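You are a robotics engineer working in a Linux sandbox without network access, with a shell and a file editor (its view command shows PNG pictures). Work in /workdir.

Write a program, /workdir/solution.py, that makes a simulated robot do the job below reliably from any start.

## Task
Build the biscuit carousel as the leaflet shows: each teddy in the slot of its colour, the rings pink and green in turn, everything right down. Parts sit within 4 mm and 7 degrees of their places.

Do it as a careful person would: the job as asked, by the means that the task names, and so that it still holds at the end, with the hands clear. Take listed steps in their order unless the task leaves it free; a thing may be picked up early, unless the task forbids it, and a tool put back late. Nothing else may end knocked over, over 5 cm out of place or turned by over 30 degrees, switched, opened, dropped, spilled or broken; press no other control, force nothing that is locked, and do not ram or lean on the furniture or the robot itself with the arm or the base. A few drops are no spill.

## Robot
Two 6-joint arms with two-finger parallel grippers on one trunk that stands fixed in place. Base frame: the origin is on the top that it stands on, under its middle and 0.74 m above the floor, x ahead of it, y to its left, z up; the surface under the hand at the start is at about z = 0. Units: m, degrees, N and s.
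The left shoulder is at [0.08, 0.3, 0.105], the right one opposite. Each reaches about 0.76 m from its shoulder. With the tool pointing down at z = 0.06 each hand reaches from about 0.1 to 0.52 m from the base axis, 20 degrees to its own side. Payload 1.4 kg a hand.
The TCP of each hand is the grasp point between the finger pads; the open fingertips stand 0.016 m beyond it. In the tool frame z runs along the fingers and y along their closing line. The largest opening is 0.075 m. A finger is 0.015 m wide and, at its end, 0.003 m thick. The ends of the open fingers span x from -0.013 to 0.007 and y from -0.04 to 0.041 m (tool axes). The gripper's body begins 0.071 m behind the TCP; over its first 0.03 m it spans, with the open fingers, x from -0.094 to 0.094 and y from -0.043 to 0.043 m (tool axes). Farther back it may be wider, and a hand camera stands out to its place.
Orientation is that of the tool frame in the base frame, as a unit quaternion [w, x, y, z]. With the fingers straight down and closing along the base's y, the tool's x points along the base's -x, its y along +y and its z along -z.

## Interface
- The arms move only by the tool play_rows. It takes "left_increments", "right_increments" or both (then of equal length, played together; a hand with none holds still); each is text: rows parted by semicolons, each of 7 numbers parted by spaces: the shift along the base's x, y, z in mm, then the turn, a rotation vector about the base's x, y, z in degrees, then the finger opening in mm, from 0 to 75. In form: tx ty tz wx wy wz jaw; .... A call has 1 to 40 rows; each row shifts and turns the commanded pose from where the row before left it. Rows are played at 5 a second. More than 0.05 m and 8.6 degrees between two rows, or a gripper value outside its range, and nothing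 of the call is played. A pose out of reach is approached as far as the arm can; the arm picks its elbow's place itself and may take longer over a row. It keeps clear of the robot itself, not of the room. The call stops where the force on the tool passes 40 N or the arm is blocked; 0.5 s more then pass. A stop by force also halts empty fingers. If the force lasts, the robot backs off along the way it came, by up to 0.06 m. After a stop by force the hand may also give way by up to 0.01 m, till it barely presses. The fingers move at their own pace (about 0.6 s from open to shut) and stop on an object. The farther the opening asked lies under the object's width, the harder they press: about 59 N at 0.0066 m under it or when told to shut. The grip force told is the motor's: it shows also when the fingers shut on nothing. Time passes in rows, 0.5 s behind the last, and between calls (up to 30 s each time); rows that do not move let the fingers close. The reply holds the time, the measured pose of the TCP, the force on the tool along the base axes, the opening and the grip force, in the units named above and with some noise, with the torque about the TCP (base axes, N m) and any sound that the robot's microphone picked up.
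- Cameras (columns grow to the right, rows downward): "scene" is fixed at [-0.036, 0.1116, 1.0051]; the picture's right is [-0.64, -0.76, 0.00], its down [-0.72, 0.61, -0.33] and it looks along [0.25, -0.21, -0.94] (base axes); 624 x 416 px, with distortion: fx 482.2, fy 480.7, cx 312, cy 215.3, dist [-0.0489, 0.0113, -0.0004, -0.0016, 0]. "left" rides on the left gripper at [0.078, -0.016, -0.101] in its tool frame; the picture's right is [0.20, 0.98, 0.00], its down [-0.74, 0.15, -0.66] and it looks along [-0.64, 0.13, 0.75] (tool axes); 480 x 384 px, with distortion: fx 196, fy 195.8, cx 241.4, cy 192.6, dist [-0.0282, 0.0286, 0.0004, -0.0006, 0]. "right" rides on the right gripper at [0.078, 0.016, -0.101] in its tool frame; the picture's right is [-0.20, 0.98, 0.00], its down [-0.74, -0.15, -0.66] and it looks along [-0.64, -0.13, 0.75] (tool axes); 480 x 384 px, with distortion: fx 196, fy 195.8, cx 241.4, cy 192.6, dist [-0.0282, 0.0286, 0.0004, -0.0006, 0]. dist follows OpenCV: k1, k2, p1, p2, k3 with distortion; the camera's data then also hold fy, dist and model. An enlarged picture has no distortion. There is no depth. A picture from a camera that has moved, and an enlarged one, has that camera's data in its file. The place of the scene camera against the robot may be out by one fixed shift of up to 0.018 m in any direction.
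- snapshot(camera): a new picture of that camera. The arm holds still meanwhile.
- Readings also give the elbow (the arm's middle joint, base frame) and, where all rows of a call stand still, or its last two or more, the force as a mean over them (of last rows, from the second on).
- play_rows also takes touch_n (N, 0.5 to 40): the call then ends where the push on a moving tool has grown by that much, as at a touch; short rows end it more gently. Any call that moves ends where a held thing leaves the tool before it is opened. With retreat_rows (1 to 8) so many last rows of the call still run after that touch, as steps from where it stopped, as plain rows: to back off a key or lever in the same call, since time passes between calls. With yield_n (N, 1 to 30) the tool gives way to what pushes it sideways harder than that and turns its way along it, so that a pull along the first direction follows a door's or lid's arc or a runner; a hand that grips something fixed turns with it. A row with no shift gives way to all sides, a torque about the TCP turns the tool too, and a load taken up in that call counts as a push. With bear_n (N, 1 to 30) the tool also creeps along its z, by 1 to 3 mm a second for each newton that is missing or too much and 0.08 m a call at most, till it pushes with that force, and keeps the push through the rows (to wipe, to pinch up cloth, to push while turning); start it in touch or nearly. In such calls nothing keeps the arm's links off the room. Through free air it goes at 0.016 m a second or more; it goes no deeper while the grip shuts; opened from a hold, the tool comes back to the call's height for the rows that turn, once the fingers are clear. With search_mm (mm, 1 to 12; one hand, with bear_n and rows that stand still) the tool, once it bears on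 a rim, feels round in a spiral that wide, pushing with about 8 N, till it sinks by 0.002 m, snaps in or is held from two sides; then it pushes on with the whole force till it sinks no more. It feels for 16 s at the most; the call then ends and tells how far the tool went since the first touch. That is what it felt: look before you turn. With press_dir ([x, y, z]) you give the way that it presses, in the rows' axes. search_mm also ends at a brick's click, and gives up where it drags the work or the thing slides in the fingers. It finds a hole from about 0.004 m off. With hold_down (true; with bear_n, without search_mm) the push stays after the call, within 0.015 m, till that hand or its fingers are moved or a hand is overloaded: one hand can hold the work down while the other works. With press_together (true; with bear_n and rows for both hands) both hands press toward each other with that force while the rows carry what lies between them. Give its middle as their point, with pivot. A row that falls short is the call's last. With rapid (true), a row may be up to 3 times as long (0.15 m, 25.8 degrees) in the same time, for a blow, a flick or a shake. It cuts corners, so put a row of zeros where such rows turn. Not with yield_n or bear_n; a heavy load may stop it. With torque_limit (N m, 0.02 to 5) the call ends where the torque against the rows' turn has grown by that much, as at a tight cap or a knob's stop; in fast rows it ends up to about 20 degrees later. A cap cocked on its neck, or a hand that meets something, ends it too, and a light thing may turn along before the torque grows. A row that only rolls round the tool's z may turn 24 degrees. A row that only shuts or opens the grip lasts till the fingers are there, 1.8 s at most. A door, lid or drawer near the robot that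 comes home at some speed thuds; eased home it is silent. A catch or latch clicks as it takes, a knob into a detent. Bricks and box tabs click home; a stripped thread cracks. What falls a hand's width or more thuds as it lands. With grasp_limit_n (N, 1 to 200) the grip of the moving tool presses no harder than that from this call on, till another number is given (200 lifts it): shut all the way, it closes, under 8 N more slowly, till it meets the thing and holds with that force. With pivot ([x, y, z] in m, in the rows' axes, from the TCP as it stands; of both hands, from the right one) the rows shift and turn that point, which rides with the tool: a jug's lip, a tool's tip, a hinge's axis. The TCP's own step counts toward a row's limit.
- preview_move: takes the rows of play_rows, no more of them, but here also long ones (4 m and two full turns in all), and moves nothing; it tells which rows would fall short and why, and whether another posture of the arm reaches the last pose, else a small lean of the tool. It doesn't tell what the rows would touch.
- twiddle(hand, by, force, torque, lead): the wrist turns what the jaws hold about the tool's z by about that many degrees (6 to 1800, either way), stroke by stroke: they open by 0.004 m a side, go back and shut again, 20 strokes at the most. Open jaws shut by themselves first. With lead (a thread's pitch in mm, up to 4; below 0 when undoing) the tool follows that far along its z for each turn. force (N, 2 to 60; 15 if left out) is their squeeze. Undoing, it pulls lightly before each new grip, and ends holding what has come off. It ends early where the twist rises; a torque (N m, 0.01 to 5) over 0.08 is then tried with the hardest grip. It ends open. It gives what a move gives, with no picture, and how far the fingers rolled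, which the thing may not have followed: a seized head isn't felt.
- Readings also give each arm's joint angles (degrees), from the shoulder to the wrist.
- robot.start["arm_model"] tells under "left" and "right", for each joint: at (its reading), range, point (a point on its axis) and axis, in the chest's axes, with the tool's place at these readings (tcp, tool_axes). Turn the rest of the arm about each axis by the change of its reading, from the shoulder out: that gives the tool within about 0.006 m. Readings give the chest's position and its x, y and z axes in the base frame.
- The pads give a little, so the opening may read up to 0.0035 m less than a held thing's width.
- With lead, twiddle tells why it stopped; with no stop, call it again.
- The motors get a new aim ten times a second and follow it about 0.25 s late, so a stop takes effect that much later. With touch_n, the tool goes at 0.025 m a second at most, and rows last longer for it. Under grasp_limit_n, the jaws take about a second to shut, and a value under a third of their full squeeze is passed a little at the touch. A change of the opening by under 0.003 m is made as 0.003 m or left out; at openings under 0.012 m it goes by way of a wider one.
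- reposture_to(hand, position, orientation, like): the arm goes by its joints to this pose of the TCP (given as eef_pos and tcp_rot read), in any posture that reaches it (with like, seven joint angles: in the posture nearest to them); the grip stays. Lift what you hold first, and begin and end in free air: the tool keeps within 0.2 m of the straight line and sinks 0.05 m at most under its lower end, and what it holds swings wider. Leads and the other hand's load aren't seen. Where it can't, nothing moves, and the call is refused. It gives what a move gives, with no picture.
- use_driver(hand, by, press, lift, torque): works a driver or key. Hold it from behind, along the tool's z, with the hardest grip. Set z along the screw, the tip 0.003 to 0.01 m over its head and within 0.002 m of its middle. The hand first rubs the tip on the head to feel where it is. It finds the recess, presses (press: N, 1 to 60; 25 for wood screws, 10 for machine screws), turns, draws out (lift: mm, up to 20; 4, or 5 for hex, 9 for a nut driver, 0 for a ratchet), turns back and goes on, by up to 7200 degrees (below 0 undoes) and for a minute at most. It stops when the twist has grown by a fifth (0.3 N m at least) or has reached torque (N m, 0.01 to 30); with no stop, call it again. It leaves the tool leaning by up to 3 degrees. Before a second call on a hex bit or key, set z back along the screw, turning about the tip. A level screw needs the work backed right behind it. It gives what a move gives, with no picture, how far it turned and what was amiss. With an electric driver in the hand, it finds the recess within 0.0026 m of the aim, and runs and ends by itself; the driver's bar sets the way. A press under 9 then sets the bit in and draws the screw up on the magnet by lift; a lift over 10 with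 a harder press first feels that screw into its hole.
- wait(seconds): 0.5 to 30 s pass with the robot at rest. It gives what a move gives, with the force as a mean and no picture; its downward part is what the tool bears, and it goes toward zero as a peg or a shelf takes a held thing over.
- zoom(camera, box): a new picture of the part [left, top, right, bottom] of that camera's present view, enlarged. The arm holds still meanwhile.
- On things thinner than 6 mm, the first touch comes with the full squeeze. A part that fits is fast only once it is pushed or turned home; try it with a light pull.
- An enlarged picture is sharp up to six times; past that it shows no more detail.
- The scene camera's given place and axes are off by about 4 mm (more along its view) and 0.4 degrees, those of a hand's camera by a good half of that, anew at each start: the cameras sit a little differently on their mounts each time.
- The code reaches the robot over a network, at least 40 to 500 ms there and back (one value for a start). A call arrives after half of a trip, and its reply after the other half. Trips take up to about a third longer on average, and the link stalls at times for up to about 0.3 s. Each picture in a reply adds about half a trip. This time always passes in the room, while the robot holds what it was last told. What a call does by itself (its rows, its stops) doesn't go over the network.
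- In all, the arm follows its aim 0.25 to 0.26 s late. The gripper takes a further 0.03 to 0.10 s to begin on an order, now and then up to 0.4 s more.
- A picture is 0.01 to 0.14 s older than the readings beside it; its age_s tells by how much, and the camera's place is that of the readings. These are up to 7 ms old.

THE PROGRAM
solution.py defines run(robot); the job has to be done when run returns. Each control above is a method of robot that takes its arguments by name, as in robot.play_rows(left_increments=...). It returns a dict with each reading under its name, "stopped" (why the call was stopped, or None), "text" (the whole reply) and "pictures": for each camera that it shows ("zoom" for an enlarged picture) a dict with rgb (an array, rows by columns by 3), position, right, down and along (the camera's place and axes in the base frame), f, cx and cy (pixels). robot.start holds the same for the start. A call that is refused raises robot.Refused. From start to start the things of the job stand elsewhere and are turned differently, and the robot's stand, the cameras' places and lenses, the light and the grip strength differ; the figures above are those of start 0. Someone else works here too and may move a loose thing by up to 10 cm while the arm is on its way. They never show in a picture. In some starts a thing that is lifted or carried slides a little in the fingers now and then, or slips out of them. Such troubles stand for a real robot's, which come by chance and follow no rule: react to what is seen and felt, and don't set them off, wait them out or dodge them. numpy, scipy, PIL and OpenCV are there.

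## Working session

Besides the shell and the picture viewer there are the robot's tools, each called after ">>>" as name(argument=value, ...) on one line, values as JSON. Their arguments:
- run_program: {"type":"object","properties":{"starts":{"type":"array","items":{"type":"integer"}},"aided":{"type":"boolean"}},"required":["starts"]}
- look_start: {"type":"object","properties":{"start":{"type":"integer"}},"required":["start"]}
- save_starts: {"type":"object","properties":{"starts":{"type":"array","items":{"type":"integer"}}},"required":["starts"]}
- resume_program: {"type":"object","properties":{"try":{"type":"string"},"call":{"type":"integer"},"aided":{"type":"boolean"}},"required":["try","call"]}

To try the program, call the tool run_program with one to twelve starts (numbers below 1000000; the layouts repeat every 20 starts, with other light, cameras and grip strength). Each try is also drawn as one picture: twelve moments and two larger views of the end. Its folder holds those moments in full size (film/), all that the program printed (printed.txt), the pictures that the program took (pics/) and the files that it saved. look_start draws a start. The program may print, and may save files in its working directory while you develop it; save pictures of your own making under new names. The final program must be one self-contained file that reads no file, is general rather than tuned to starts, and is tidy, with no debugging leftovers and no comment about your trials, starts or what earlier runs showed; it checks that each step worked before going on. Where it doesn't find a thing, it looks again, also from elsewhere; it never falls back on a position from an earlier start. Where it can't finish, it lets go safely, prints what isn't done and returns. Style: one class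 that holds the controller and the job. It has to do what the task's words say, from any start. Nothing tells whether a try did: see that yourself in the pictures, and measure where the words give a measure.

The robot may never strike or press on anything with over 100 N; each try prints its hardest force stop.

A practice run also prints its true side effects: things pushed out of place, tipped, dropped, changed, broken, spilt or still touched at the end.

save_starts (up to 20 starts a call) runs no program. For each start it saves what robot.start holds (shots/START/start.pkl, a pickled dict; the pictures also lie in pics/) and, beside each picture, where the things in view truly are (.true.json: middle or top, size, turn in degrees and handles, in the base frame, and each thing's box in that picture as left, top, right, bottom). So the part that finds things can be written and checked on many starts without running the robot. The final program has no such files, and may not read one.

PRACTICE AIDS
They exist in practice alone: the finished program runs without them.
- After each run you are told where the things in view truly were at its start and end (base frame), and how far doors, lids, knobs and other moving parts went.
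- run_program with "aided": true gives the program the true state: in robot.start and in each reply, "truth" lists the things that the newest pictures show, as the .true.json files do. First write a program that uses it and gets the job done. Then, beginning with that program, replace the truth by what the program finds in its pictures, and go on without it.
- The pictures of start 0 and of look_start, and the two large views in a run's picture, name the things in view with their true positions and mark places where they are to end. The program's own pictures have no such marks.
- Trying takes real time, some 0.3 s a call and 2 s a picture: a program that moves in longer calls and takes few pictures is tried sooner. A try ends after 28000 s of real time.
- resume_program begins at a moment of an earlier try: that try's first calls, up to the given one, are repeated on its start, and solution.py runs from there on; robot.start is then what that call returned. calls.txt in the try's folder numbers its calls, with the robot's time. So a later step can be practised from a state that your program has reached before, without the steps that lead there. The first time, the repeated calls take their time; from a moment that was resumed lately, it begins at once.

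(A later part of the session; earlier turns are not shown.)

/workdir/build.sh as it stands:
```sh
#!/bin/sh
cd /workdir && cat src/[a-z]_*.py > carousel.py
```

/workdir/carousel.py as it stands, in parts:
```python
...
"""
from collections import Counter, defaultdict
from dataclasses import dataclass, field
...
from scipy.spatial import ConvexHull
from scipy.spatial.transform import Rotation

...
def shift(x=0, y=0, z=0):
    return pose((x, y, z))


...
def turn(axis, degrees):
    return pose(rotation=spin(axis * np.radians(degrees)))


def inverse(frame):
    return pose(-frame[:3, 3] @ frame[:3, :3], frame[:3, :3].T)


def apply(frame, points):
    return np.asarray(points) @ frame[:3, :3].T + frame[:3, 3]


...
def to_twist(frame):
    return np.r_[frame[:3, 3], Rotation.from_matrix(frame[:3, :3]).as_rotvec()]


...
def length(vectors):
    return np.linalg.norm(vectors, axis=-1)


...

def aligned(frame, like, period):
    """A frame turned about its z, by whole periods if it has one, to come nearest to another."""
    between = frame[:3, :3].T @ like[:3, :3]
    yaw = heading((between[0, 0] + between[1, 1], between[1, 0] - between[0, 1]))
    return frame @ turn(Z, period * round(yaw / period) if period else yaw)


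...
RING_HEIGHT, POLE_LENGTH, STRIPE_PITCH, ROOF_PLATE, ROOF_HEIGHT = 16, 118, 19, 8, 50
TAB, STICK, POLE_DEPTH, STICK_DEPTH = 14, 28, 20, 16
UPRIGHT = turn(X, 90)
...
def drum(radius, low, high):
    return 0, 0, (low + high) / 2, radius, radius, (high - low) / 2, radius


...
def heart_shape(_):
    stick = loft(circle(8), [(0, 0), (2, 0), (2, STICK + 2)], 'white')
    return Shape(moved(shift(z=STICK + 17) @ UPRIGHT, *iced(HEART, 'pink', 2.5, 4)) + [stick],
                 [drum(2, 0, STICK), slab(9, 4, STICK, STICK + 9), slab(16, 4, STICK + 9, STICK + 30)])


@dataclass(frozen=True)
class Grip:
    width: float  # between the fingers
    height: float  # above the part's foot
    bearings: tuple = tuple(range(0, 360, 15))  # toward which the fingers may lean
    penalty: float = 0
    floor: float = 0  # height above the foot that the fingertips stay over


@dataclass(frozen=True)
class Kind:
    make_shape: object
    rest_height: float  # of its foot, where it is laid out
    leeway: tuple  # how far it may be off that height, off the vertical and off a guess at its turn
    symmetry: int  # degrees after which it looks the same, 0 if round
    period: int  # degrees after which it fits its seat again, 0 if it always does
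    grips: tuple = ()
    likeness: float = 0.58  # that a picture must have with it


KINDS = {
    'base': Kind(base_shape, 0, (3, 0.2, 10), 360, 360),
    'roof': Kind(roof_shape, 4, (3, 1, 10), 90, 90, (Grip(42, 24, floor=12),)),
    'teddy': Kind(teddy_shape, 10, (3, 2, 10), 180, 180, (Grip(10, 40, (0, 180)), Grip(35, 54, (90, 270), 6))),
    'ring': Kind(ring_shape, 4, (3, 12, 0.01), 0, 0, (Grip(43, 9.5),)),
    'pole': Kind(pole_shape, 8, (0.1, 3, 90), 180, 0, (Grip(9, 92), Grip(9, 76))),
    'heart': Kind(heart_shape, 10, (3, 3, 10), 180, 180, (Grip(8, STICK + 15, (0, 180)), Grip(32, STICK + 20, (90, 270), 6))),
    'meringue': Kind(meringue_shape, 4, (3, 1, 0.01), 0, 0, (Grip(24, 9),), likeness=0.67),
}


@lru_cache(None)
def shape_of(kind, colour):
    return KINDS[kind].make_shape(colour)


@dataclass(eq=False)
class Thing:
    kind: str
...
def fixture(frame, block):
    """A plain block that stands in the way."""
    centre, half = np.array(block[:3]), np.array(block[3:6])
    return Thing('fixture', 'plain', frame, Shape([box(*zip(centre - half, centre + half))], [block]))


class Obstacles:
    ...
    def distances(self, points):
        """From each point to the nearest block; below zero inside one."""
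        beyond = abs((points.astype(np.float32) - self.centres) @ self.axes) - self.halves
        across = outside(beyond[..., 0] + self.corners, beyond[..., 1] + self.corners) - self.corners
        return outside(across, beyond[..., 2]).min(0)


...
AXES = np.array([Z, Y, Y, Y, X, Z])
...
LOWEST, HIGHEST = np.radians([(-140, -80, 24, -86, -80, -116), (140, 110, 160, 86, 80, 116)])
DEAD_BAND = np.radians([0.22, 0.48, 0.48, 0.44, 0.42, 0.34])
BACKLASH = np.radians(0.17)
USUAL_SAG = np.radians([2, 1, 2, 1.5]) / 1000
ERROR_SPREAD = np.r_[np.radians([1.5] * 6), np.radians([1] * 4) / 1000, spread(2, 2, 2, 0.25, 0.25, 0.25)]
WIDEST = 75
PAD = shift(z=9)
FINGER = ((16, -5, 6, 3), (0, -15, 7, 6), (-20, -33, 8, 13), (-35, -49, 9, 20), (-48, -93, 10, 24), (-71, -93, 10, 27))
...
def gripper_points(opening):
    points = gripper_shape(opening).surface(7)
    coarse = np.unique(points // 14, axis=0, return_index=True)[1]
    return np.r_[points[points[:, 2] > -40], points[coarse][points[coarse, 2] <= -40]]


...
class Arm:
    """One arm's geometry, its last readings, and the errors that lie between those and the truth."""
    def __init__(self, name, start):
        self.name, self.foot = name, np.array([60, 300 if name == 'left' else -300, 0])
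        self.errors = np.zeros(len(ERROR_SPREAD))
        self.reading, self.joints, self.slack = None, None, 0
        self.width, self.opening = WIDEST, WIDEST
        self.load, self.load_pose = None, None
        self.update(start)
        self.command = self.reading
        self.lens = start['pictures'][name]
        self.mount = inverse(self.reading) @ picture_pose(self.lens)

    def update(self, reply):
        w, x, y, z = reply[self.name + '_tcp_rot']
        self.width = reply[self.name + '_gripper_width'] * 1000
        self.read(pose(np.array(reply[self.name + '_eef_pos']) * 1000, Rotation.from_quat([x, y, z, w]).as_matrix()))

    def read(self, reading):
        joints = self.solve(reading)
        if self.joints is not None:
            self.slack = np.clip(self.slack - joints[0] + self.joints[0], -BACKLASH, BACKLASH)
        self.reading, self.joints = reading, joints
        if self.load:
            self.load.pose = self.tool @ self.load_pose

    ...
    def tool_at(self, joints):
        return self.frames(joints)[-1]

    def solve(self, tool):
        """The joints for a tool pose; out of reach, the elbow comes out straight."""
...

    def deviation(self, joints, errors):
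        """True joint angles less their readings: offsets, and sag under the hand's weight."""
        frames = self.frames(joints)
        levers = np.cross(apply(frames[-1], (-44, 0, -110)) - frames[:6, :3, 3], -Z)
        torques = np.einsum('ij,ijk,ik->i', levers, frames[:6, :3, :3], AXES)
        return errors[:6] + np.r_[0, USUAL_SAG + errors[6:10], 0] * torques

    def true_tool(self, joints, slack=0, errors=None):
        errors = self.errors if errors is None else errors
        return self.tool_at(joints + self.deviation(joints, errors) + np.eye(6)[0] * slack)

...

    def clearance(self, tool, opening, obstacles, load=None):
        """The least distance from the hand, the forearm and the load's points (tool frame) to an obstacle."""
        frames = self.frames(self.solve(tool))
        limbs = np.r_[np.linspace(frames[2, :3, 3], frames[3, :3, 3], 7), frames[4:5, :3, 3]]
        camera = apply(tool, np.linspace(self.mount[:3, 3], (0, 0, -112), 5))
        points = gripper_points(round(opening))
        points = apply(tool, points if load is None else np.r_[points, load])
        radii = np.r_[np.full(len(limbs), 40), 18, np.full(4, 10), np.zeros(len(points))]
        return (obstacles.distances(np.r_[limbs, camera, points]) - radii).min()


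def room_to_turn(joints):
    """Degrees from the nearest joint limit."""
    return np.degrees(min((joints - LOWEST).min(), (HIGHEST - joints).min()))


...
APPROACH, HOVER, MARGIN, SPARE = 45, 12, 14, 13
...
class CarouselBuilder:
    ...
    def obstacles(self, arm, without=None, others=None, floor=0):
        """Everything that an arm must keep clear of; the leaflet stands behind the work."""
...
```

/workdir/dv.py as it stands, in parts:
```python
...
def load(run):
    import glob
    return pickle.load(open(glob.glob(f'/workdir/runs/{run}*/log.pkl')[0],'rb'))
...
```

```bash
cd /workdir; python3 - <<'E'
import pickle,numpy as np
S=pickle.load(open('selfcol.pkl','rb')); print(type(S),len(S)); print(S[0] if isinstance(S,list) else list(S)[:5])
import dv
for run in ('020','021','022'):
    L=dv.load(run)
    for e in L['log']:
        if e['name']=='play_rows':
            r=e['r']; k=[k for k in e['kw'] if 'incre' in k][0]; a=k.split('_')[0]
            print(run,e['kw'][k].split(';')[-1].split()[-1],e['kw'].get('grasp_limit_n'),round(r[a+'_gripper_width']*1000,1),r[a+'_grasp_force'],end=' | ')
    print()
L=dv.load('018')
for e in L['log']:
    if any('reach' in k for k in e['r']): print(e['r']['text'][:400]); break
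E
```

```text
<class 'tuple'> 2
[[('left', array([-0.53437544, -0.76819828,  2.21031058,  1.09954609,  0.24398223,
        1.32196667]), 75, 0), ('left', array([-0.55051091, -0.77627732,  2.22466176,  1.09400016,  0.25139076,
        1.36201545]), 75, 0), ('left', array([-0.56664637, -0.78435635,  2.23901294,  1.08845424,  0.2587993 ,
        1.40206424]), 75, 0), ('left', array([-0.58278184, -0.79243539,  2.25336413,  1.08290831,  0.26620783,
        1.44211302]), 75, 0), ('left', array([-0.5989173 , -0.80051443,  2.26771531,  1.07736239,  0.27361636,
        1.48216181]), 75, 0), ('left', array([-0.61505277, -0.80859347,  2.2820665 ,  1.07181647,  0.28102489,
        1.52221059]), 75, 0), ('left', array([-0.63118824, -0.81667251,  2.29641768,  1.06627054,  0.28843342,
        1.56225938]), 75, 0), ('left', array([-0.6473237 , -0.82475154,  2.31076886,  1.06072462,  0.29584195,
        1.60230816]), 75, 0), ('right', array([ 0.67623403, -0.54112573,  2.42422414,  0.69876322,  0.02385548,
        0.79973053]), 75, 0), ('right', array([ 0.69702085, -0.54208582,  2.44470466,  0.68118873,  0.02451999,
        0.82427849]), 75, 0), ('right', array([ 0.71780766, -0.5430459 ,  2.46518518,  0.66361423,  0.02518449,
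        0.84882645]), 75, 0), ('right', array([ 0.73859447, -0.54400598,  2.4856657 ,  0.64603973,  0.025849  ,
        0.87337441]), 75, 0), ('right', array([ 0.75938128, -0.54496606,  2.50614622,  0.62846523,  0.02651351,
        0.89792237]), 75, 0), ('right', array([ 0.78016809, -0.54592614,  2.52662674,  0.61089073,  0.02717802,
        0.92247033]), 75, 0), ('right', array([ 0.80095491, -0.54688622,  2.54710726,  0.59331624,  0.02784253,
        0.94701829]), 75, 0), ('right', array([ 0.82174172, -0.5478463 ,  2.56758778,  0.57574174,  0.02850703,
        0.97156625]), 75, 0), ('left', array([ 0.15474543,  0.34647929,  2.26885974,  1.11514071, -0.66614844,
        0.95788334]), 20, 0), ('left', array([ 0.15949241,  0.37217836,  2.28498514,  1.11006736, -0.68631963,
        0.9868993 ]), 20, 0), ('left', array([ 0.1642394 ,  0.39787744,  2.30111055,  1.104994  , -0.70649081,
        1.01591525]), 20, 0), ('left', array([ 0.16898638,  0.42357651,  2.31723595,  1.09992064, -0.726662  ,
        1.04493121]), 20, 0), ('left', array([ 0.17373337,  0.44927558,  2.33336135,  1.09484728, -0.74683319,
        1.07394716]), 20, 0), ('left', array([ 0.17848035,  0.47497465,  2.34948675,  1.08977392, -0.76700437,
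        1.10296312]), 20, 0), ('left', array([ 0.18322734,  0.50067372,  2.36561215,  1.08470056, -0.78717556,
        1.13197908]), 20, 0), ('left', array([ 0.18797432,  0.52637279,  2.38173755,  1.0796272 , -0.80734675,
        1.16099503]), 20, 0), ('right', array([-0.05759144, -0.73815389,  2.25082687,  1.24006048,  0.59223378,
       -0.06885622]), 20, 0), ('right', array([-0.05958564, -0.74768351,  2.2717627 ,  1.2384496 ,  0.61682991,
       -0.07129389]), 20, 0), ('right', array([-0.06157983, -0.75721312,  2.29269853,  1.23683871,  0.64142603,
       -0.07373156]), 20, 0), ('right', array([-0.06357402, -0.76674274,  2.31363435,  1.23522783,  0.66602216,
       -0.07616923]), 20, 0), ('right', array([-0.06556822, -0.77627236,  2.33457018,  1.23361695,  0.69061829,
       -0.0786069 ]), 20, 0), ('right', array([-0.06756241, -0.78580198,  2.35550601,  1.23200607,  0.71521442,
       -0.08104457]), 20, 0), ('right', array([-0.06955661, -0.79533159,  2.37644184,  1.23039519,  0.73981054,
       -0.08348224]), 20, 0), ('right', array([-0.0715508 , -0.80486121,  2.39737767,  1.2287843 ,  0.76440667,
       -0.08591991]), 20, 0), ('right', array([-0.073545  , -0.81439083,  2.4183135 ,  1.22717342,  0.7890028 ,
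       -0.08835758]), 20, 1), ('left', array([-0.08134615, -0.94048358,  2.23207775,  1.01452785,  0.7246901 ,
       -0.690899  ]), 75, 0), ('left', array([-0.08375346, -0.95378339,  2.24708854,  1.00640562,  0.74666554,
       -0.71184615]), 75, 0), ('left', array([-0.08616077, -0.96708319,  2.26209934,  0.99828338,  0.76864097,
       -0.73279329]), 75, 0), ('left', array([-0.08856807, -0.980383  ,  2.27711013,  0.99016115,  0.79061641,
       -0.75374044]), 75, 0), ('left', array([-0.09097538, -0.9936828 ,  2.29212093,  0.98203891,  0.81259185,
       -0.77468758]), 75, 0), ('left', array([-0.09338268, -1.00698261,  2.30713172,  0.97391668,  0.83456728,
       -0.79563473]), 75, 0), ('left', array([-0.09578999, -1.02028241,  2.32214252,  0.96579445,  0.85654272,
       -0.81658187]), 75, 0), ('left', array([-0.09819729, -1.03358222,  2.33715331,  0.95767221,  0.87851815,
       -0.83752902]), 75, 0), ('right', array([-0.03017355,  0.04229585,  2.3706771 ,  1.37585156, -0.73155374,
       -0.05671005]), 75, 0), ('right', array([-0.03081239,  0.05953769,  2.39012429,  1.37888687, -0.754475  ,
       -0.05815873]), 75, 0), ('right', array([-0.03145122,  0.07677954,  2.40957149,  1.38192218, -0.77739627,
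       -0.05960742]), 75, 0), ('right', array([-0.03209006,  0.09402138,  2.42901868,  1.38495749, -0.80031753,
       -0.0610561 ]), 75, 0), ('right', array([-0.0327289 ,  0.11126322,  2.44846587,  1.38799279, -0.8232388 ,
       -0.06250479]), 75, 0), ('right', array([-0.03336773,  0.12850506,  2.46791306,  1.3910281 , -0.84616006,
       -0.06395347]), 75, 0), ('right', array([-0.03400657,  0.1457469 ,  2.48736025,  1.39406341, -0.86908133,
       -0.06540216]), 75, 0), ('right', array([-0.03464541,  0.16298874,  2.50680744,  1.39709872, -0.89200259,
       -0.06685084]), 75, 0), ('right', array([-0.03528424,  0.18023058,  2.52625464,  1.40013403, -0.91492385,
       -0.06829953]), 75, 1), ('left', array([ 0.23336528,  0.05113713,  1.97231794,  1.02259118,  0.33223935,
       -0.21779558]), 20, 0), ('left', array([ 0.24049469,  0.06788644,  1.97945722,  1.01471329,  0.34232234,
       -0.22440626]), 20, 0), ('left', array([ 0.24762409,  0.08463574,  1.98659651,  1.0068354 ,  0.35240533,
       -0.23101694]), 20, 0), ('left', array([ 0.2547535 ,  0.10138505,  1.9937358 ,  0.99895751,  0.36248832,
       -0.23762762]), 20, 0), ('left', array([ 0.2618829 ,  0.11813436,  2.00087508,  0.99107962,  0.37257131,
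       -0.24423829]), 20, 0), ('left', array([ 0.2690123 ,  0.13488367,  2.00801437,  0.98320173,  0.3826543 ,
       -0.25084897]), 20, 0), ('left', array([ 0.27614171,  0.15163297,  2.01515365,  0.97532384,  0.39273729,
       -0.25745965]), 20, 0), ('left', array([ 0.28327111,  0.16838228,  2.02229294,  0.96744595,  0.40282028,
       -0.26407033]), 20, 0), ('right', array([ 1.28883936, -0.32861099,  1.8823028 ,  1.20868891, -0.76151591,
        0.69278608]), 20, 0), ('right', array([ 1.33072871, -0.3227777 ,  1.88662331,  1.20642979, -0.78614309,
        0.71546796]), 20, 0), ('right', array([ 1.37261807, -0.31694441,  1.89094382,  1.20417067, -0.81077028,
        0.73814984]), 20, 0), ('right', array([ 1.41450743, -0.31111111,  1.89526433,  1.20191155, -0.83539746,
        0.76083171]), 20, 0), ('right', array([ 1.45639679, -0.30527782,  1.89958484,  1.19965243, -0.86002464,
        0.78351359]), 20, 0), ('right', array([ 1.49828615, -0.29944453,  1.90390535,  1.19739331, -0.88465182,
        0.80619547]), 20, 0), ('right', array([ 1.54017551, -0.29361123,  1.90822586,  1.19513419, -0.909279  ,
        0.82887735]), 20, 0), ('right', array([ 1.58206487, -0.28777794,  1.91254637,  1.19287507, -0.93390619,
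        0.85155923]), 20, 0), ('right', array([ 1.62395423, -0.28194465,  1.91686688,  1.19061594, -0.95853337,
        0.8742411 ]), 20, 1), ('left', array([-1.13369415, -0.5290992 ,  2.28385325,  0.93661451,  0.520605  ,
        0.32537464]), 75, 0), ('left', array([-1.1772245 , -0.53015724,  2.30489678,  0.92330886,  0.54064747,
        0.33787533]), 75, 0), ('left', array([-1.22075485, -0.53121529,  2.32594031,  0.9100032 ,  0.56068994,
        0.35037602]), 75, 0), ('left', array([-1.2642852 , -0.53227333,  2.34698383,  0.89669755,  0.58073241,
        0.3628767 ]), 75, 0), ('left', array([-1.30781555, -0.53333138,  2.36802736,  0.88339189,  0.60077489,
        0.37537739]), 75, 0), ('left', array([-1.3513459 , -0.53438943,  2.38907089,  0.87008623,  0.62081736,
        0.38787808]), 75, 0), ('left', array([-1.39487625, -0.53544747,  2.41011442,  0.85678058,  0.64085983,
        0.40037876]), 75, 0), ('left', array([-1.4384066 , -0.53650552,  2.43115795,  0.84347492,  0.6609023 ,
        0.41287945]), 75, 0), ('left', array([-1.48193695, -0.53756356,  2.45220148,  0.83016926,  0.68094477,
        0.42538014]), 75, 1), ('right', array([-0.37023014, -0.65723057,  2.26247962,  0.79021317, -0.73713101,
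        1.4301143 ]), 75, 0), ('right', array([-0.38115436, -0.66170898,  2.27805879,  0.77540988, -0.7595267 ,
        1.4737648 ]), 75, 0), ('right', array([-0.39207858, -0.66618739,  2.29363796,  0.76060659, -0.78192239,
        1.5174153 ]), 75, 0), ('right', array([-0.40300281, -0.6706658 ,  2.30921714,  0.74580331, -0.80431807,
        1.5610658 ]), 75, 0), ('right', array([-0.41392703, -0.6751442 ,  2.32479631,  0.73100002, -0.82671376,
        1.6047163 ]), 75, 0), ('right', array([-0.42485125, -0.67962261,  2.34037548,  0.71619673, -0.84910945,
        1.6483668 ]), 75, 0), ('right', array([-0.43577548, -0.68410102,  2.35595465,  0.70139344, -0.87150514,
        1.69201729]), 75, 0), ('right', array([-0.4466997 , -0.68857943,  2.37153382,  0.68659016, -0.89390083,
        1.73566779]), 75, 0), ('left', array([-0.10807565, -0.79694574,  2.32531396,  0.91084603,  0.22995359,
       -1.4759752 ]), 20, 0), ('left', array([-0.11129294, -0.80589592,  2.3431501 ,  0.89958192,  0.23693701,
       -1.52071253]), 20, 0), ('left', array([-0.11451023, -0.81484609,  2.36098623,  0.88831782,  0.24392043,
       -1.56544986]), 20, 0), ('left', array([-0.11772752, -0.82379626,  2.37882237,  0.87705371,  0.25090385,
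       -1.61018719]), 20, 0), ('left', array([-0.12094481, -0.83274644,  2.3966585 ,  0.8657896 ,  0.25788727,
       -1.65492453]), 20, 0), ('left', array([-0.1241621 , -0.84169661,  2.41449464,  0.85452549,  0.26487069,
       -1.69966186]), 20, 0), ('left', array([-0.12737939, -0.85064678,  2.43233077,  0.84326139,  0.27185411,
       -1.74439919]), 20, 0), ('left', array([-0.13059668, -0.85959696,  2.45016691,  0.83199728,  0.27883753,
       -1.78913653]), 20, 0), ('right', array([-0.02849986, -0.29633181,  2.05544327,  1.26036132, -0.39565216,
       -1.51770524]), 20, 0), ('right', array([-0.02906862, -0.28987389,  2.06474861,  1.25980495, -0.40770001,
       -1.56338261]), 20, 0), ('right', array([-0.02963738, -0.28341598,  2.07405396,  1.25924857, -0.41974785,
       -1.60905998]), 20, 0), ('right', array([-0.03020614, -0.27695806,  2.0833593 ,  1.2586922 , -0.4317957 ,
       -1.65473734]), 20, 0), ('right', array([-0.0307749 , -0.27050014,  2.09266464,  1.25813583, -0.44384354,
       -1.70041471]), 20, 0), ('right', array([-0.03134366, -0.26404222,  2.10196998,  1.25757945, -0.45589139,
       -1.74609208]), 20, 0), ('right', array([-0.03191242, -0.25758431,  2.11127533,  1.25702308, -0.46793923,
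       -1.79176944]), 20, 0), ('right', array([-0.03248118, -0.25112639,  2.12058067,  1.2564667 , -0.47998708,
       -1.83744681]), 20, 0), ('left', array([ 0.18421457, -0.33917898,  1.93194903,  1.24593809, -0.17556826,
       -1.32392394]), 75, 0), ('left', array([ 0.18985456, -0.33425743,  1.93786502,  1.24482829, -0.18087338,
       -1.36405366]), 75, 0), ('left', array([ 0.19549455, -0.32933589,  1.943781  ,  1.24371848, -0.1861785 ,
       -1.40418337]), 75, 0), ('left', array([ 0.20113454, -0.32441434,  1.94969699,  1.24260868, -0.19148362,
       -1.44431309]), 75, 0), ('left', array([ 0.20677453, -0.31949279,  1.95561297,  1.24149888, -0.19678874,
       -1.48444281]), 75, 0), ('left', array([ 0.21241452, -0.31457124,  1.96152896,  1.24038908, -0.20209386,
       -1.52457253]), 75, 0), ('left', array([ 0.21805451, -0.3096497 ,  1.96744494,  1.23927927, -0.20739898,
       -1.56470225]), 75, 0), ('left', array([ 0.2236945 , -0.30472815,  1.97336093,  1.23816947, -0.2127041 ,
       -1.60483197]), 75, 0), ('right', array([ 0.72748485, -0.5570899 ,  1.99282888,  1.3539316 ,  0.32183173,
        0.26734213]), 75, 0), ('right', array([ 0.74982472, -0.55853374,  2.00023682,  1.35621069,  0.33152582,
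        0.27575711]), 75, 0), ('right', array([ 0.77216458, -0.55997758,  2.00764476,  1.35848978,  0.34121991,
        0.28417208]), 75, 0), ('right', array([ 0.79450445, -0.56142142,  2.01505269,  1.36076886,  0.350914  ,
        0.29258706]), 75, 0), ('right', array([ 0.81684432, -0.56286527,  2.02246063,  1.36304795,  0.36060809,
        0.30100204]), 75, 0), ('right', array([ 0.83918419, -0.56430911,  2.02986857,  1.36532704,  0.37030218,
        0.30941702]), 75, 0), ('right', array([ 0.86152405, -0.56575295,  2.0372765 ,  1.36760613,  0.37999627,
        0.317832  ]), 75, 0), ('right', array([ 0.88386392, -0.5671968 ,  2.04468444,  1.36988522,  0.38969036,
        0.32624697]), 75, 0), ('left', array([-0.96467953, -0.75085609,  2.38935343,  1.18126125, -0.69593373,
        0.40220483]), 20, 0), ('left', array([-0.99385451, -0.75840961,  2.40913016,  1.17819154, -0.7170075 ,
        0.41438204]), 20, 0), ('left', array([-1.02302949, -0.76596313,  2.42890688,  1.17512183, -0.73808127,
        0.42655925]), 20, 0), ('left', array([-1.05220448, -0.77351664,  2.44868361,  1.17205213, -0.75915504,
        0.43873647]), 20, 0), ('left', array([-1.08137946, -0.78107016,  2.46846033,  1.16898242, -0.78022881,
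        0.45091368]), 20, 0), ('left', array([-1.11055444, -0.78862368,  2.48823706,  1.16591271, -0.80130258,
        0.4630909 ]), 20, 0), ('left', array([-1.13972943, -0.7961772 ,  2.50801378,  1.16284301, -0.82237636,
        0.47526811]), 20, 0), ('left', array([-1.16890441, -0.80373071,  2.52779051,  1.1597733 , -0.84345013,
        0.48744532]), 20, 0), ('right', array([-0.03465624,  0.28009226,  1.87392082,  1.30253334,  0.03307028,
       -0.6236959 ]), 20, 0), ('right', array([-0.03541156,  0.30401757,  1.87772549,  1.30325491,  0.03401403,
       -0.64228208]), 20, 0), ('right', array([-0.03616688,  0.32794288,  1.88153015,  1.30397648,  0.03495777,
       -0.66086825]), 20, 0), ('right', array([-0.0369222 ,  0.3518682 ,  1.88533481,  1.30469804,  0.03590152,
       -0.67945443]), 20, 0), ('right', array([-0.03767751,  0.37579351,  1.88913947,  1.30541961,  0.03684526,
       -0.6980406 ]), 20, 0), ('right', array([-0.03843283,  0.39971882,  1.89294414,  1.30614117,  0.037789  ,
       -0.71662677]), 20, 0), ('right', array([-0.03918815,  0.42364414,  1.8967488 ,  1.30686274,  0.03873275,
       -0.73521295]), 20, 0), ('right', array([-0.03994347,  0.44756945,  1.90055346,  1.30758431,  0.03967649,
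       -0.75379912]), 20, 0), ('left', array([-0.68426918, -0.72479037,  2.14486377,  1.20437604,  0.55474297,
        0.31580573]), 75, 0), ('left', array([-0.71838738, -0.73595038,  2.16527088,  1.20046676,  0.58250508,
< truncated lines 136-4005 >
...array([-0.93694326,  0.16010619,  2.30621023,  1.14403182, -0.35860469,
       -0.22152036]), 75, 0), ('left', array([-0.97434479,  0.18657404,  2.32898978,  1.13849063, -0.3729289 ,
       -0.23039545]), 75, 0), ('left', array([-1.01174632,  0.21304189,  2.35176933,  1.13294944, -0.38725312,
       -0.23927054]), 75, 1), ('right', array([ 0.85154761,  0.02909384,  2.26282462,  1.11106456,  0.95242692,
       -0.83376014]), 75, 0), ('right', array([ 0.87764695,  0.04541315,  2.27841424,  1.10598404,  0.98122996,
       -0.8587119 ]), 75, 0), ('right', array([ 0.9037463 ,  0.06173245,  2.29400387,  1.10090352,  1.01003299,
       -0.88366366]), 75, 0), ('right', array([ 0.92984564,  0.07805175,  2.3095935 ,  1.095823  ,  1.03883603,
       -0.90861541]), 75, 0), ('right', array([ 0.95594499,  0.09437105,  2.32518312,  1.09074248,  1.06763906,
       -0.93356717]), 75, 0), ('right', array([ 0.98204433,  0.11069035,  2.34077275,  1.08566197,  1.0964421 ,
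       -0.95851893]), 75, 0), ('right', array([ 1.00814368,  0.12700965,  2.35636237,  1.08058145,  1.12524514,
       -0.98347068]), 75, 0), ('right', array([ 1.03424302,  0.14332895,  2.371952  ,  1.07550093,  1.15404817,
       -1.00842244]), 75, 0), ('left', array([-1.36942979,  0.09815491,  2.00796898,  1.36213092, -0.93849059,
        0.98194931]), 20, 0), ('left', array([-1.41086993,  0.11632899,  2.0161886 ,  1.36454211, -0.96691457,
        1.01169454]), 20, 0), ('left', array([-1.45231008,  0.13450308,  2.02440822,  1.3669533 , -0.99533855,
        1.04143976]), 20, 0), ('left', array([-1.49375022,  0.15267717,  2.03262784,  1.36936449, -1.02376253,
        1.07118499]), 20, 0), ('left', array([-1.53519036,  0.17085126,  2.04084746,  1.37177569, -1.0521865 ,
        1.10093022]), 20, 0), ('left', array([-1.57663051,  0.18902535,  2.04906708,  1.37418688, -1.08061048,
        1.13067545]), 20, 0), ('left', array([-1.61807065,  0.20719944,  2.0572867 ,  1.37659807, -1.10903446,
        1.16042067]), 20, 0), ('left', array([-1.65951079,  0.22537353,  2.06550632,  1.37900926, -1.13745844,
        1.1901659 ]), 20, 0), ('right', array([ 1.00050933e+00, -4.18134428e-01,  2.33917648e+00,  5.51402008e-01,
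       -7.92494997e-01, -1.38418112e-03]), 20, 0), ('right', array([ 1.03207934e+00, -4.15281033e-01,  2.35763927e+00,  5.28673269e-01,
       -8.17320676e-01, -1.10393226e-03]), 20, 0), ('right', array([ 1.06364934e+00, -4.12427638e-01,  2.37610207e+00,  5.05944530e-01,
       -8.42146355e-01, -8.23683398e-04]), 20, 0), ('right', array([ 1.09521934e+00, -4.09574243e-01,  2.39456487e+00,  4.83215791e-01,
       -8.66972034e-01, -5.43434537e-04]), 20, 0), ('right', array([ 1.12678935e+00, -4.06720847e-01,  2.41302767e+00,  4.60487052e-01,
       -8.91797713e-01, -2.63185677e-04]), 20, 0), ('right', array([ 1.15835935e+00, -4.03867452e-01,  2.43149046e+00,  4.37758313e-01,
       -9.16623392e-01,  1.70631842e-05]), 20, 0), ('right', array([ 1.18992935e+00, -4.01014057e-01,  2.44995326e+00,  4.15029574e-01,
       -9.41449071e-01,  2.97312045e-04]), 20, 0), ('right', array([ 1.22149936e+00, -3.98160662e-01,  2.46841606e+00,  3.92300835e-01,
       -9.66274750e-01,  5.77560906e-04]), 20, 0), ('right', array([ 1.25306936e+00, -3.95307267e-01,  2.48687885e+00,  3.69572095e-01,
       -9.91100429e-01,  8.57809767e-04]), 20, 1), ('left', array([-0.05058137, -0.52392515,  2.37183635,  0.76849523, -0.84959758,
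        1.0515061 ]), 75, 0), ('left', array([-0.05205641, -0.52460197,  2.39108226,  0.75291746, -0.87532783,
        1.08335911]), 75, 0), ('left', array([-0.05353145, -0.5252788 ,  2.41032816,  0.73733969, -0.90105808,
        1.11521212]), 75, 0), ('left', array([-0.05500649, -0.52595562,  2.42957406,  0.72176192, -0.92678834,
        1.14706513]), 75, 0), ('left', array([-0.05648153, -0.52663244,  2.44881997,  0.70618416, -0.95251859,
        1.17891814]), 75, 0), ('left', array([-0.05795657, -0.52730926,  2.46806587,  0.69060639, -0.97824884,
        1.21077115]), 75, 0), ('left', array([-0.05943161, -0.52798608,  2.48731178,  0.67502862, -1.00397909,
        1.24262416]), 75, 0), ('left', array([-0.06090665, -0.52866291,  2.50655768,  0.65945085, -1.02970934,
        1.27447717]), 75, 0), ('right', array([0.92109367, 0.31236844, 2.1593763 , 1.25138057, 0.67460138,
       0.58118317]), 75, 0), ('right', array([0.95319107, 0.34070677, 2.17354904, 1.25043778, 0.69779706,
       0.60158094]), 75, 0), ('right', array([0.98528846, 0.3690451 , 2.18772177, 1.24949498, 0.72099273,
       0.62197871]), 75, 0), ('right', array([1.01738586, 0.39738343, 2.20189451, 1.24855218, 0.74418841,
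       0.64237648]), 75, 0), ('right', array([1.04948325, 0.42572176, 2.21606724, 1.24760939, 0.76738409,
       0.66277425]), 75, 0), ('right', array([1.08158065, 0.45406008, 2.23023998, 1.24666659, 0.79057977,
       0.68317202]), 75, 0), ('right', array([1.11367804, 0.48239841, 2.24441271, 1.2457238 , 0.81377544,
       0.70356979]), 75, 0), ('right', array([1.14577544, 0.51073674, 2.25858545, 1.244781  , 0.83697112,
       0.72396756]), 75, 0), ('right', array([1.17787283, 0.53907507, 2.27275819, 1.2438382 , 0.8601668 ,
       0.74436533]), 75, 1), ('left', array([-0.67555679, -0.28577723,  1.93568381,  1.42458258, -0.97234831,
        1.07806982]), 20, 0), ('left', array([-0.69597048, -0.27923744,  1.94171298,  1.42888625, -1.00179828,
        1.11072779]), 20, 0), ('left', array([-0.71638416, -0.27269766,  1.94774214,  1.43318991, -1.03124825,
        1.14338576]), 20, 0), ('left', array([-0.73679785, -0.26615788,  1.9537713 ,  1.43749358, -1.06069822,
        1.17604373]), 20, 0), ('left', array([-0.75721154, -0.2596181 ,  1.95980046,  1.44179725, -1.09014819,
        1.2087017 ]), 20, 0), ('left', array([-0.77762523, -0.25307832,  1.96582962,  1.44610091, -1.11959816,
        1.24135967]), 20, 0), ('left', array([-0.79803892, -0.24653854,  1.97185878,  1.45040458, -1.14904813,
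        1.27401764]), 20, 0), ('left', array([-0.81845261, -0.23999875,  1.97788794,  1.45470825, -1.1784981 ,
        1.30667561]), 20, 0), ('right', array([-0.20044259, -0.22446203,  2.16917754,  1.30591968, -0.69881343,
        0.58840735]), 20, 0), ('right', array([-0.20622174, -0.21582624,  2.18192938,  1.30674386, -0.72004798,
        0.60655158]), 20, 0), ('right', array([-0.21200088, -0.20719045,  2.19468121,  1.30756804, -0.74128253,
        0.6246958 ]), 20, 0), ('right', array([-0.21778003, -0.19855467,  2.20743305,  1.30839222, -0.76251708,
        0.64284003]), 20, 0), ('right', array([-0.22355918, -0.18991888,  2.22018489,  1.3092164 , -0.78375163,
        0.66098426]), 20, 0), ('right', array([-0.22933832, -0.18128309,  2.23293672,  1.31004059, -0.80498618,
        0.67912848]), 20, 0), ('right', array([-0.23511747, -0.1726473 ,  2.24568856,  1.31086477, -0.82622073,
        0.69727271]), 20, 0), ('right', array([-0.24089662, -0.16401151,  2.25844039,  1.31168895, -0.84745528,
        0.71541694]), 20, 0), ('left', array([ 0.27314734, -0.56574786,  2.37024656,  0.86847048,  0.97228769,
        0.59440964]), 75, 0), ('left', array([ 0.28148226, -0.56769204,  2.38944429,  0.85592227,  1.00176608,
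        0.61241124]), 75, 0), ('left', array([ 0.28981719, -0.56963622,  2.40864202,  0.84337405,  1.03124447,
        0.63041284]), 75, 0), ('left', array([ 0.29815211, -0.5715804 ,  2.42783974,  0.83082584,  1.06072287,
        0.64841444]), 75, 0), ('left', array([ 0.30648703, -0.57352457,  2.44703747,  0.81827762,  1.09020126,
        0.66641604]), 75, 0), ('left', array([ 0.31482195, -0.57546875,  2.4662352 ,  0.80572941,  1.11967965,
        0.68441764]), 75, 0), ('left', array([ 0.32315687, -0.57741293,  2.48543293,  0.79318119,  1.14915804,
        0.70241925]), 75, 0), ('left', array([ 0.33149179, -0.5793571 ,  2.50463066,  0.78063298,  1.17863644,
        0.72042085]), 75, 0), ('right', array([-0.13801493, -0.78091506,  2.33391867,  0.75434717,  0.79348489,
        0.98627875]), 75, 0), ('right', array([-0.14190233, -0.78914148,  2.35166266,  0.73845703,  0.8174715 ,
        1.01647968]), 75, 0), ('right', array([-0.14578973, -0.79736791,  2.36940665,  0.7225669 ,  0.84145811,
        1.04668062]), 75, 0), ('right', array([-0.14967713, -0.80559433,  2.38715064,  0.70667676,  0.86544473,
        1.07688155]), 75, 0), ('right', array([-0.15356453, -0.81382076,  2.40489463,  0.69078662,  0.88943134,
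        1.10708249]), 75, 0), ('right', array([-0.15745192, -0.82204718,  2.42263862,  0.67489649,  0.91341795,
        1.13728343]), 75, 0), ('right', array([-0.16133932, -0.8302736 ,  2.44038261,  0.65900635,  0.93740456,
        1.16748436]), 75, 0), ('right', array([-0.16522672, -0.83850003,  2.4581266 ,  0.64311622,  0.96139117,
        1.1976853 ]), 75, 0), ('left', array([-1.15215653, -0.32786384,  1.88565526,  1.28313346, -0.1173707 ,
        1.39172755]), 20, 0), ('left', array([-1.18701263, -0.32259941,  1.8901684 ,  1.28315079, -0.12091226,
        1.4338903 ]), 20, 0), ('left', array([-1.22186874, -0.31733498,  1.89468155,  1.28316812, -0.12445381,
        1.47605305]), 20, 0), ('left', array([-1.25672484, -0.31207055,  1.89919469,  1.28318545, -0.12799537,
        1.5182158 ]), 20, 0), ('left', array([-1.29158095, -0.30680612,  1.90370783,  1.28320278, -0.13153693,
        1.56037855]), 20, 0), ('left', array([-1.32643705, -0.30154169,  1.90822098,  1.28322011, -0.13507849,
        1.6025413 ]), 20, 0), ('left', array([-1.36129316, -0.29627726,  1.91273412,  1.28323744, -0.13862005,
        1.64470405]), 20, 0), ('left', array([-1.39614926, -0.29101283,  1.91724727,  1.28325477, -0.1421616 ,
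        1.6868668 ]), 20, 0), ('right', array([-0.33631613, -0.88238514,  2.13777125,  0.8052314 ,  0.49306624,
       -0.94707695]), 20, 0), ('right', array([-0.34621265, -0.89368641,  2.14957138,  0.79088321,  0.50794926,
       -0.97546255]), 20, 0), ('right', array([-0.35610918, -0.90498769,  2.1613715 ,  0.77653502,  0.52283227,
       -1.00384815]), 20, 0), ('right', array([-0.3660057 , -0.91628896,  2.17317163,  0.76218683,  0.53771529,
       -1.03223375]), 20, 0), ('right', array([-0.37590223, -0.92759024,  2.18497176,  0.74783864,  0.5525983 ,
       -1.06061935]), 20, 0), ('right', array([-0.38579876, -0.93889151,  2.19677189,  0.73349045,  0.56748132,
       -1.08900495]), 20, 0), ('right', array([-0.39569528, -0.95019279,  2.20857202,  0.71914226,  0.58236434,
       -1.11739055]), 20, 0), ('right', array([-0.40559181, -0.96149406,  2.22037215,  0.70479407,  0.59724735,
       -1.14577615]), 20, 0), ('left', array([-0.12589882, -0.41127524,  2.01609966,  1.40923986,  0.23208371,
       -1.05845113]), 75, 0), ('left', array([-0.1296562 , -0.40853843,  2.02456566,  1.4130786 ,  0.23913168,
       -1.09053622]), 75, 0), ('left', array([-0.13341359, -0.40580161,  2.03303167,  1.41691734,  0.24617965,
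       -1.12262131]), 75, 0), ('left', array([-0.13717097, -0.4030648 ,  2.04149767,  1.42075607,  0.25322762,
       -1.1547064 ]), 75, 0), ('left', array([-0.14092836, -0.40032799,  2.04996368,  1.42459481,  0.26027559,
       -1.18679148]), 75, 0), ('left', array([-0.14468575, -0.39759118,  2.05842968,  1.42843354,  0.26732356,
       -1.21887657]), 75, 0), ('left', array([-0.14844313, -0.39485437,  2.06689569,  1.43227228,  0.27437153,
       -1.25096166]), 75, 0), ('left', array([-0.15220052, -0.39211756,  2.07536169,  1.43611102,  0.2814195 ,
       -1.28304675]), 75, 0), ('right', array([-0.04329062, -0.07194953,  2.39229321,  0.76325083, -1.00930074,
       -1.5193686 ]), 75, 0), ('right', array([-0.04430758, -0.05869215,  2.41180612,  0.7476305 , -1.039944  ,
       -1.56509638]), 75, 0), ('right', array([-0.04532455, -0.04543477,  2.43131904,  0.73201017, -1.07058725,
       -1.61082415]), 75, 0), ('right', array([-0.04634151, -0.03217739,  2.45083196,  0.71638984, -1.10123051,
       -1.65655192]), 75, 0), ('right', array([-0.04735848, -0.01892001,  2.47034487,  0.70076952, -1.13187377,
       -1.70227969]), 75, 0), ('right', array([-0.04837544, -0.00566263,  2.48985779,  0.68514919, -1.16251702,
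       -1.74800746]), 75, 0), ('right', array([-0.04939241,  0.00759475,  2.5093707 ,  0.66952886, -1.19316028,
       -1.79373523]), 75, 0), ('right', array([-0.05040937,  0.02085213,  2.52888362,  0.65390853, -1.22380354,
       -1.83946301]), 75, 0), ('left', array([-0.25714448, -0.38833965,  2.33598608,  0.71508056,  0.84292672,
       -0.84622313]), 20, 0), ('left', array([-0.26487901, -0.38490782,  2.35414561,  0.69788417,  0.86848508,
       -0.87187706]), 20, 0), ('left', array([-0.27261354, -0.38147599,  2.37230515,  0.68068777,  0.89404345,
       -0.897531  ]), 20, 0), ('left', array([-0.28034806, -0.37804416,  2.39046468,  0.66349138,  0.91960181,
       -0.92318494]), 20, 0), ('left', array([-0.28808259, -0.37461233,  2.40862421,  0.64629498,  0.94516018,
       -0.94883887]), 20, 0), ('left', array([-0.29581712, -0.3711805 ,  2.42678374,  0.62909859,  0.97071854,
       -0.97449281]), 20, 0), ('left', array([-0.30355165, -0.36774867,  2.44494328,  0.6119022 ,  0.9962769 ,
       -1.00014675]), 20, 0), ('left', array([-0.31128618, -0.36431684,  2.46310281,  0.5947058 ,  1.02183527,
       -1.02580068]), 20, 0), ('right', array([ 1.03837521, -0.51586338,  2.10735251,  0.87030788, -0.01609374,
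        0.05267234]), 20, 0), ('right', array([ 1.070136  , -0.51605793,  2.11823086,  0.8579317 , -0.01663982,
        0.05458217]), 20, 0), ('right', array([ 1.10189679, -0.51625249,  2.12910921,  0.84555552, -0.01718589,
        0.056492  ]), 20, 0), ('right', array([ 1.13365757, -0.51644704,  2.13998756,  0.83317935, -0.01773197,
        0.05840184]), 20, 0), ('right', array([ 1.16541836, -0.5166416 ,  2.15086591,  0.82080317, -0.01827804,
        0.06031167]), 20, 0), ('right', array([ 1.19717915, -0.51683615,  2.16174426,  0.808427  , -0.01882412,
        0.0622215 ]), 20, 0), ('right', array([ 1.22893993, -0.51703071,  2.17262261,  0.79605082, -0.01937019,
        0.06413134]), 20, 0), ('right', array([ 1.26070072, -0.51722526,  2.18350096,  0.78367465, -0.01991627,
        0.06604117]), 20, 0)], array([[  0.        , 197.81312997, 185.29494351, ...,  95.20475981,
        222.5710317 ,   1.        ],
       [  0.        , 199.71544936, 187.1498416 , ...,  96.2244938 ,
        221.23273452,   1.        ],
       [  0.        , 201.62962668, 188.90121567, ...,  97.05200566,
        219.93266637,   1.        ],
       ...,
       [  0.        , 161.66560392, 144.27696607, ...,  25.13625257,
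        191.42341101,   0.        ],
       [  0.        , 160.91342377, 143.65708046, ...,  25.40240073,
        188.77454923,   0.        ],
       [  0.        , 160.17942998, 143.01123797, ...,  25.6684485 ,
        186.12232042,   0.        ]], shape=(4128, 17))]Traceback (most recent call last):
  File "<stdin>", line 5, in <module>
  File "/workdir/dv.py", line 25, in load
    return pickle.load(open(glob.glob(f'/workdir/runs/{run}*/log.pkl')[0],'rb'))
                            ~~~~~~~~~~~~~~~~~~~~~~~~~~~~~~~~~~~~~~~~~~^^^
IndexError: list index out of range
```

```bash
cd /workdir; for r in 020 021 022; do head -c 1300 runs/${r}_start4/printed.txt; echo; echo --; done; grep -n "reach" runs/018_start4/calls.txt | head -3 | cut -c1-300
```

```text
time_s: 893.0
left_eef_pos: [0.2958, 0.0772, 0.2624]
left_tcp_rot: [0.44, 0.344, 0.808, -0.19]
left_force: [1.0, -0.2, 1.9]
left_mean force: [0.96, -0.35, 1.25]
left_moment: [0.01, 0.01, -0.01]
left_gripper_width: 0.0745
left_grasp_force: 0.0
left_joint angles: [41.6, -24.8, 0.0, 108.8, 38.9, 86.0, -2.3]
left_elbow: [-0.008, 0.3601, 0.345]
right_eef_pos: [0.2624, -0.2212, 0.0697]
right_tcp_rot: [0.161, -0.575, 0.788, 0.151]
right_force: [0.5, -0.5, -0.8]
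right_mean force: [-0.03, -0.12, -1.36]
right_moment: [-0.01, -0.09, 0.01]
right_gripper_width: 0.018
right_grasp_force: 9.7
right_joint angles: [12.9, -16.5, 0.0, 131.0, 54.6, 66.8, -57.1]
right_elbow: [0.0058, -0.312, 0.3579]
chest position: [0.0001, 0.0001, 0.1052]
chest axes: [[1.0, 0.0, 0.0], [0.0, 1.0, 0.0], [0.0, 0.0, 1.0]]

--
3 890.1 0.0176 18.1 None
3 891.8 0.0169 4.8 None
5 892.8 0.0169 4.4 None
5 894.5 0.0169 4.6 None
7 895.5 0.0169 4.8 None
7 897.3 0.0169 5.0 None
899.3 0.0169 4.9 None

--
(30,) 888.6 0.0302 0.0 [0.2614, -0.222, 0.0238] None
(28.2, 25) 889.9 0.0241 0.1 [0.2615, -0.2215, 0.0238] None
      0.0241 0.0
(27.2, 24) 892.9 0.0241 0.1 [0.2614, -0.2215, 0.0237] None
      0.0241 0.0
(26.2, 23) 895.3 0.023 0.1 [0.2613, -0.2215, 0.0236] None
      0.023 0.0
(25.2, 22) 897.8 0.0223 0.0 [0.2608, -0.2212, 0.023] None
      0.0223 0.0
(24.2, 21) 900.2 0.0202 8.4 [0.2612, -0.2215, 0.0229] None
      0.0202 8.5
903.5 0.0202 8.2 None

--
```

```bash
cd /workdir; cp -r src src_v1; python3 - <<'E'
import re
def sub(path,a,b,n=1):
    s=open(path).read(); assert s.count(a)>=1,(path,a[:60]); open(path,'w').write(s.replace(a,b) if n==0 else s.replace(a,b,n))
sub('src/a_geometry.py','from collections import Counter, defaultdict','from collections import Counter')
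sub('src/a_geometry.py','from scipy.spatial.transform','from scipy.spatial.distance import cdist\nfrom scipy.spatial.transform')
sub('src/a_geometry.py','def aligned(','''def apart(a, b):
    """The distance and the angle between two frames."""
    twist = to_twist(inverse(a) @ b)
    return np.array([length(twist[:3]), np.degrees(length(twist[3:]))])


def aligned(''')
p='src/b_shapes.py'
sub(p,'TAB, STICK, POLE_DEPTH, STICK_DEPTH = 14, 28, 20, 16','TAB, STICK, POLE_DEPTH, STICK_DEPTH = 14, 30, 20, 16')
sub(p,'[(0, 0), (2, 0), (2, STICK + 2)]','[(0, 0), (2, 2), (2, STICK + 2)]')
s=open(p).read()
a=s.index('@dataclass(frozen=True)\nclass Grip'); b=s.index('@lru_cache(None)\ndef shape_of')
s=s[:a]+'''@dataclass(frozen=True)
class Grip:
    width: float  # between the fingers
    height: float  # above the part's foot
    bearings: tuple = (0,)  # toward which the fingers may lean, apart from the part's own periods
    penalty: float = 0
    floor: float = 0  # height above the foot that the fingertips stay over


@dataclass(frozen=True)
class Kind:
    make_shape: object
    rest_height: float  # of its foot, where it is laid out
    leeway: tuple  # how far it may be off that height, off the vertical and off a guess at its turn
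    symmetry: int  # degrees after which it looks the same, 0 if round
    period: int  # degrees after which it fits its seat again, 0 if it always does
    grips: tuple = ()
    squeeze: float = 16  # newtons that it is held with
    wobble: float = 3  # degrees by which the cameras may find it turned in the fingers
    likeness: float = 0.58  # that a picture must have with it

    @property
    def turns(self):
        return [turn(Z, yaw) for yaw in range(0, 360, self.period or 15)]


KINDS = {
    'base': Kind(base_shape, 0, (3, 0.2, 10), 360, 360),
    'roof': Kind(roof_shape, 4, (3, 1, 10), 90, 90, (Grip(42.5, 24, tuple(range(0, 90, 15)), floor=12),)),
    'teddy': Kind(teddy_shape, 10, (3, 1.5, 10), 180, 180, (Grip(10, 40), Grip(36, 54, (90,), 6))),
    'ring': Kind(ring_shape, 4, (3, 12, 0.01), 0, 0, (Grip(42, 9.5),)),
    'pole': Kind(pole_shape, 8, (0.1, 0.8, 90), 180, 0, (Grip(9, 92), Grip(9, 76))),
    'heart': Kind(heart_shape, 8, (3, 1.5, 10), 180, 180, (Grip(8.5, STICK + 15), Grip(31, STICK + 20, (90,), 6))),
    'meringue': Kind(meringue_shape, 4, (1.5, 0.5, 0.01), 0, 0, (Grip(22.7, 9),), squeeze=5, wobble=0.5, likeness=0.67),
}


'''+s[b:]
open(p,'w').write(s)

p='src/d_arm.py'
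sub(p,"DEAD_BAND = np.radians([0.22, 0.48, 0.48, 0.44, 0.42, 0.34])","DEAD_BAND, SHOULDER_DRAG = np.radians([0.22, 0.1, 0.6, 0.48, 0.42, 0.34]), np.radians(0.5) / 300")
sub(p,"WIDEST = 75\n","WIDEST, MARGIN = 75, 14\n")
sub(p,"        self.width, self.opening = WIDEST, WIDEST\n        self.load, self.load_pose = None, None\n","        self.width, self.opening, self.squeeze = WIDEST, WIDEST, 0\n        self.load, self.load_pose = None, None\n        self.failed_at = []\n")
sub(p,"        self.width = reply[self.name + '_gripper_width'] * 1000\n","        self.width, self.squeeze = reply[self.name + '_gripper_width'] * 1000, reply[self.name + '_grasp_force']\n")
s=open(p).read()
a=s.index('    def deviation('); b=s.index('    def true_tool(')
s=s[:a]+'''    def levers(self, joints):
        """The arm of the hand's weight about each joint."""
        frames = self.frames(joints)
        moments = np.cross(apply(frames[-1], (-44, 0, -110)) - frames[:6, :3, 3], -Z)
        return np.einsum('ij,ijk,ik->i', moments, frames[:6, :3, :3], AXES)

    def dead_band(self, joints):
        """How far friction lets each joint trail its command."""
        return DEAD_BAND + np.eye(6)[1] * SHOULDER_DRAG * abs(self.levers(joints))

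    def deviation(self, joints, errors):
        """True joint angles less their readings: offsets, and sag under the hand's weight."""
        return errors[:6] + np.r_[0, USUAL_SAG + errors[6:10], 0] * self.levers(joints)

'''+s[b:]
a=s.index('    def clearance('); b=s.index('def room_to_turn')
s=s[:a]+'''    def room_from_itself(self, tool):
        """How much nearer to its own upper arm the robot would let the hand come."""
        shoulder, elbow = self.frames(self.solve(tool))[1:3, :3, 3]
        column = apply(inverse(tool), np.r_[np.linspace(self.foot, shoulder, 5), np.linspace(shoulder, elbow, 12)])
        return min(cdist(column, gripper_points(WIDEST)).min() - 72, length(column - self.mount[:3, 3]).min() - 84)

    def clearance(self, tool, opening, obstacles, load=None):
        """The least distance from the hand, the forearm and the load's points (tool frame) to an obstacle."""
        frames = self.frames(self.solve(tool))
        limbs = np.r_[np.linspace(frames[2, :3, 3], frames[3, :3, 3], 7), frames[4:5, :3, 3]]
        camera = apply(tool, np.linspace(self.mount[:3, 3], (0, 0, -112), 5))
        points = gripper_points(round(opening))
        points = apply(tool, points if load is None else np.r_[points, load])
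        radii = np.r_[np.full(len(limbs), 40), 18, np.full(4, 10), np.zeros(len(points))]
        return min((obstacles.distances(np.r_[limbs, camera, points]) - radii).min(), MARGIN + 2 * self.room_from_itself(tool))


'''+s[b:]
open(p,'w').write(s)
E
./build.sh; python3 - <<'E'
import pickle,numpy as np,sys
sys.path.insert(0,'/workdir')
from carousel import *
S,F=pickle.load(open('/workdir/selfcol.pkl','rb'))
st=pickle.load(open('/workdir/shots/4/start.pkl','rb')); A={n:Arm(n,st) for n in('left','right')}
r=np.array([(A[n].room_from_itself(A[n].tool_at(q)),bad,length(A[n].tool_at(q)[:2,3])) for n,q,o,bad in S])
print('bad:',np.sort(r[r[:,1]==1,0]).round(0)[::-1][:60], (r[:,1]==1).sum()); print('good min',np.sort(r[r[:,1]==0,0]).round(0)[:20])
trunk=Obstacles([fixture(shift(),drum(60,0,1000))])
print([round(float(A[n].clearance(A[n].tool_at(q),75,trunk))) for (n,q,o,bad),x in zip(S,r) if bad and x[0]>0])
E
```

```text
bad: [137. 127. 127. 119. 104. 102.  95.  92.  91.  85.  85.  82.  71.  70.
  59.  58.  56.  53.  43.  24.  23.  23.  22.  18.  12.   7.   3.   0.
  -2.  -3.  -4.  -5.  -6.  -7.  -8.  -8.  -9. -10. -11. -12. -12. -13.
 -14. -14. -15. -15. -16. -16. -16. -16. -16. -17. -17. -18. -19. -19.
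 -19. -20. -20. -20.] 128
good min [-39. -38. -37. -36. -36. -36. -35. -35. -34. -34. -33. -33. -32. -32.
 -32. -31. -31. -31. -31. -31.]
[-50, -14, -56, 62, -54, -4, -30, 48, -48, -20, -31, -56, 15, -30, -12, -47, -56, 19, -39, -25, 35, -41, -48, -57, -30, -34, -59, -40]
```

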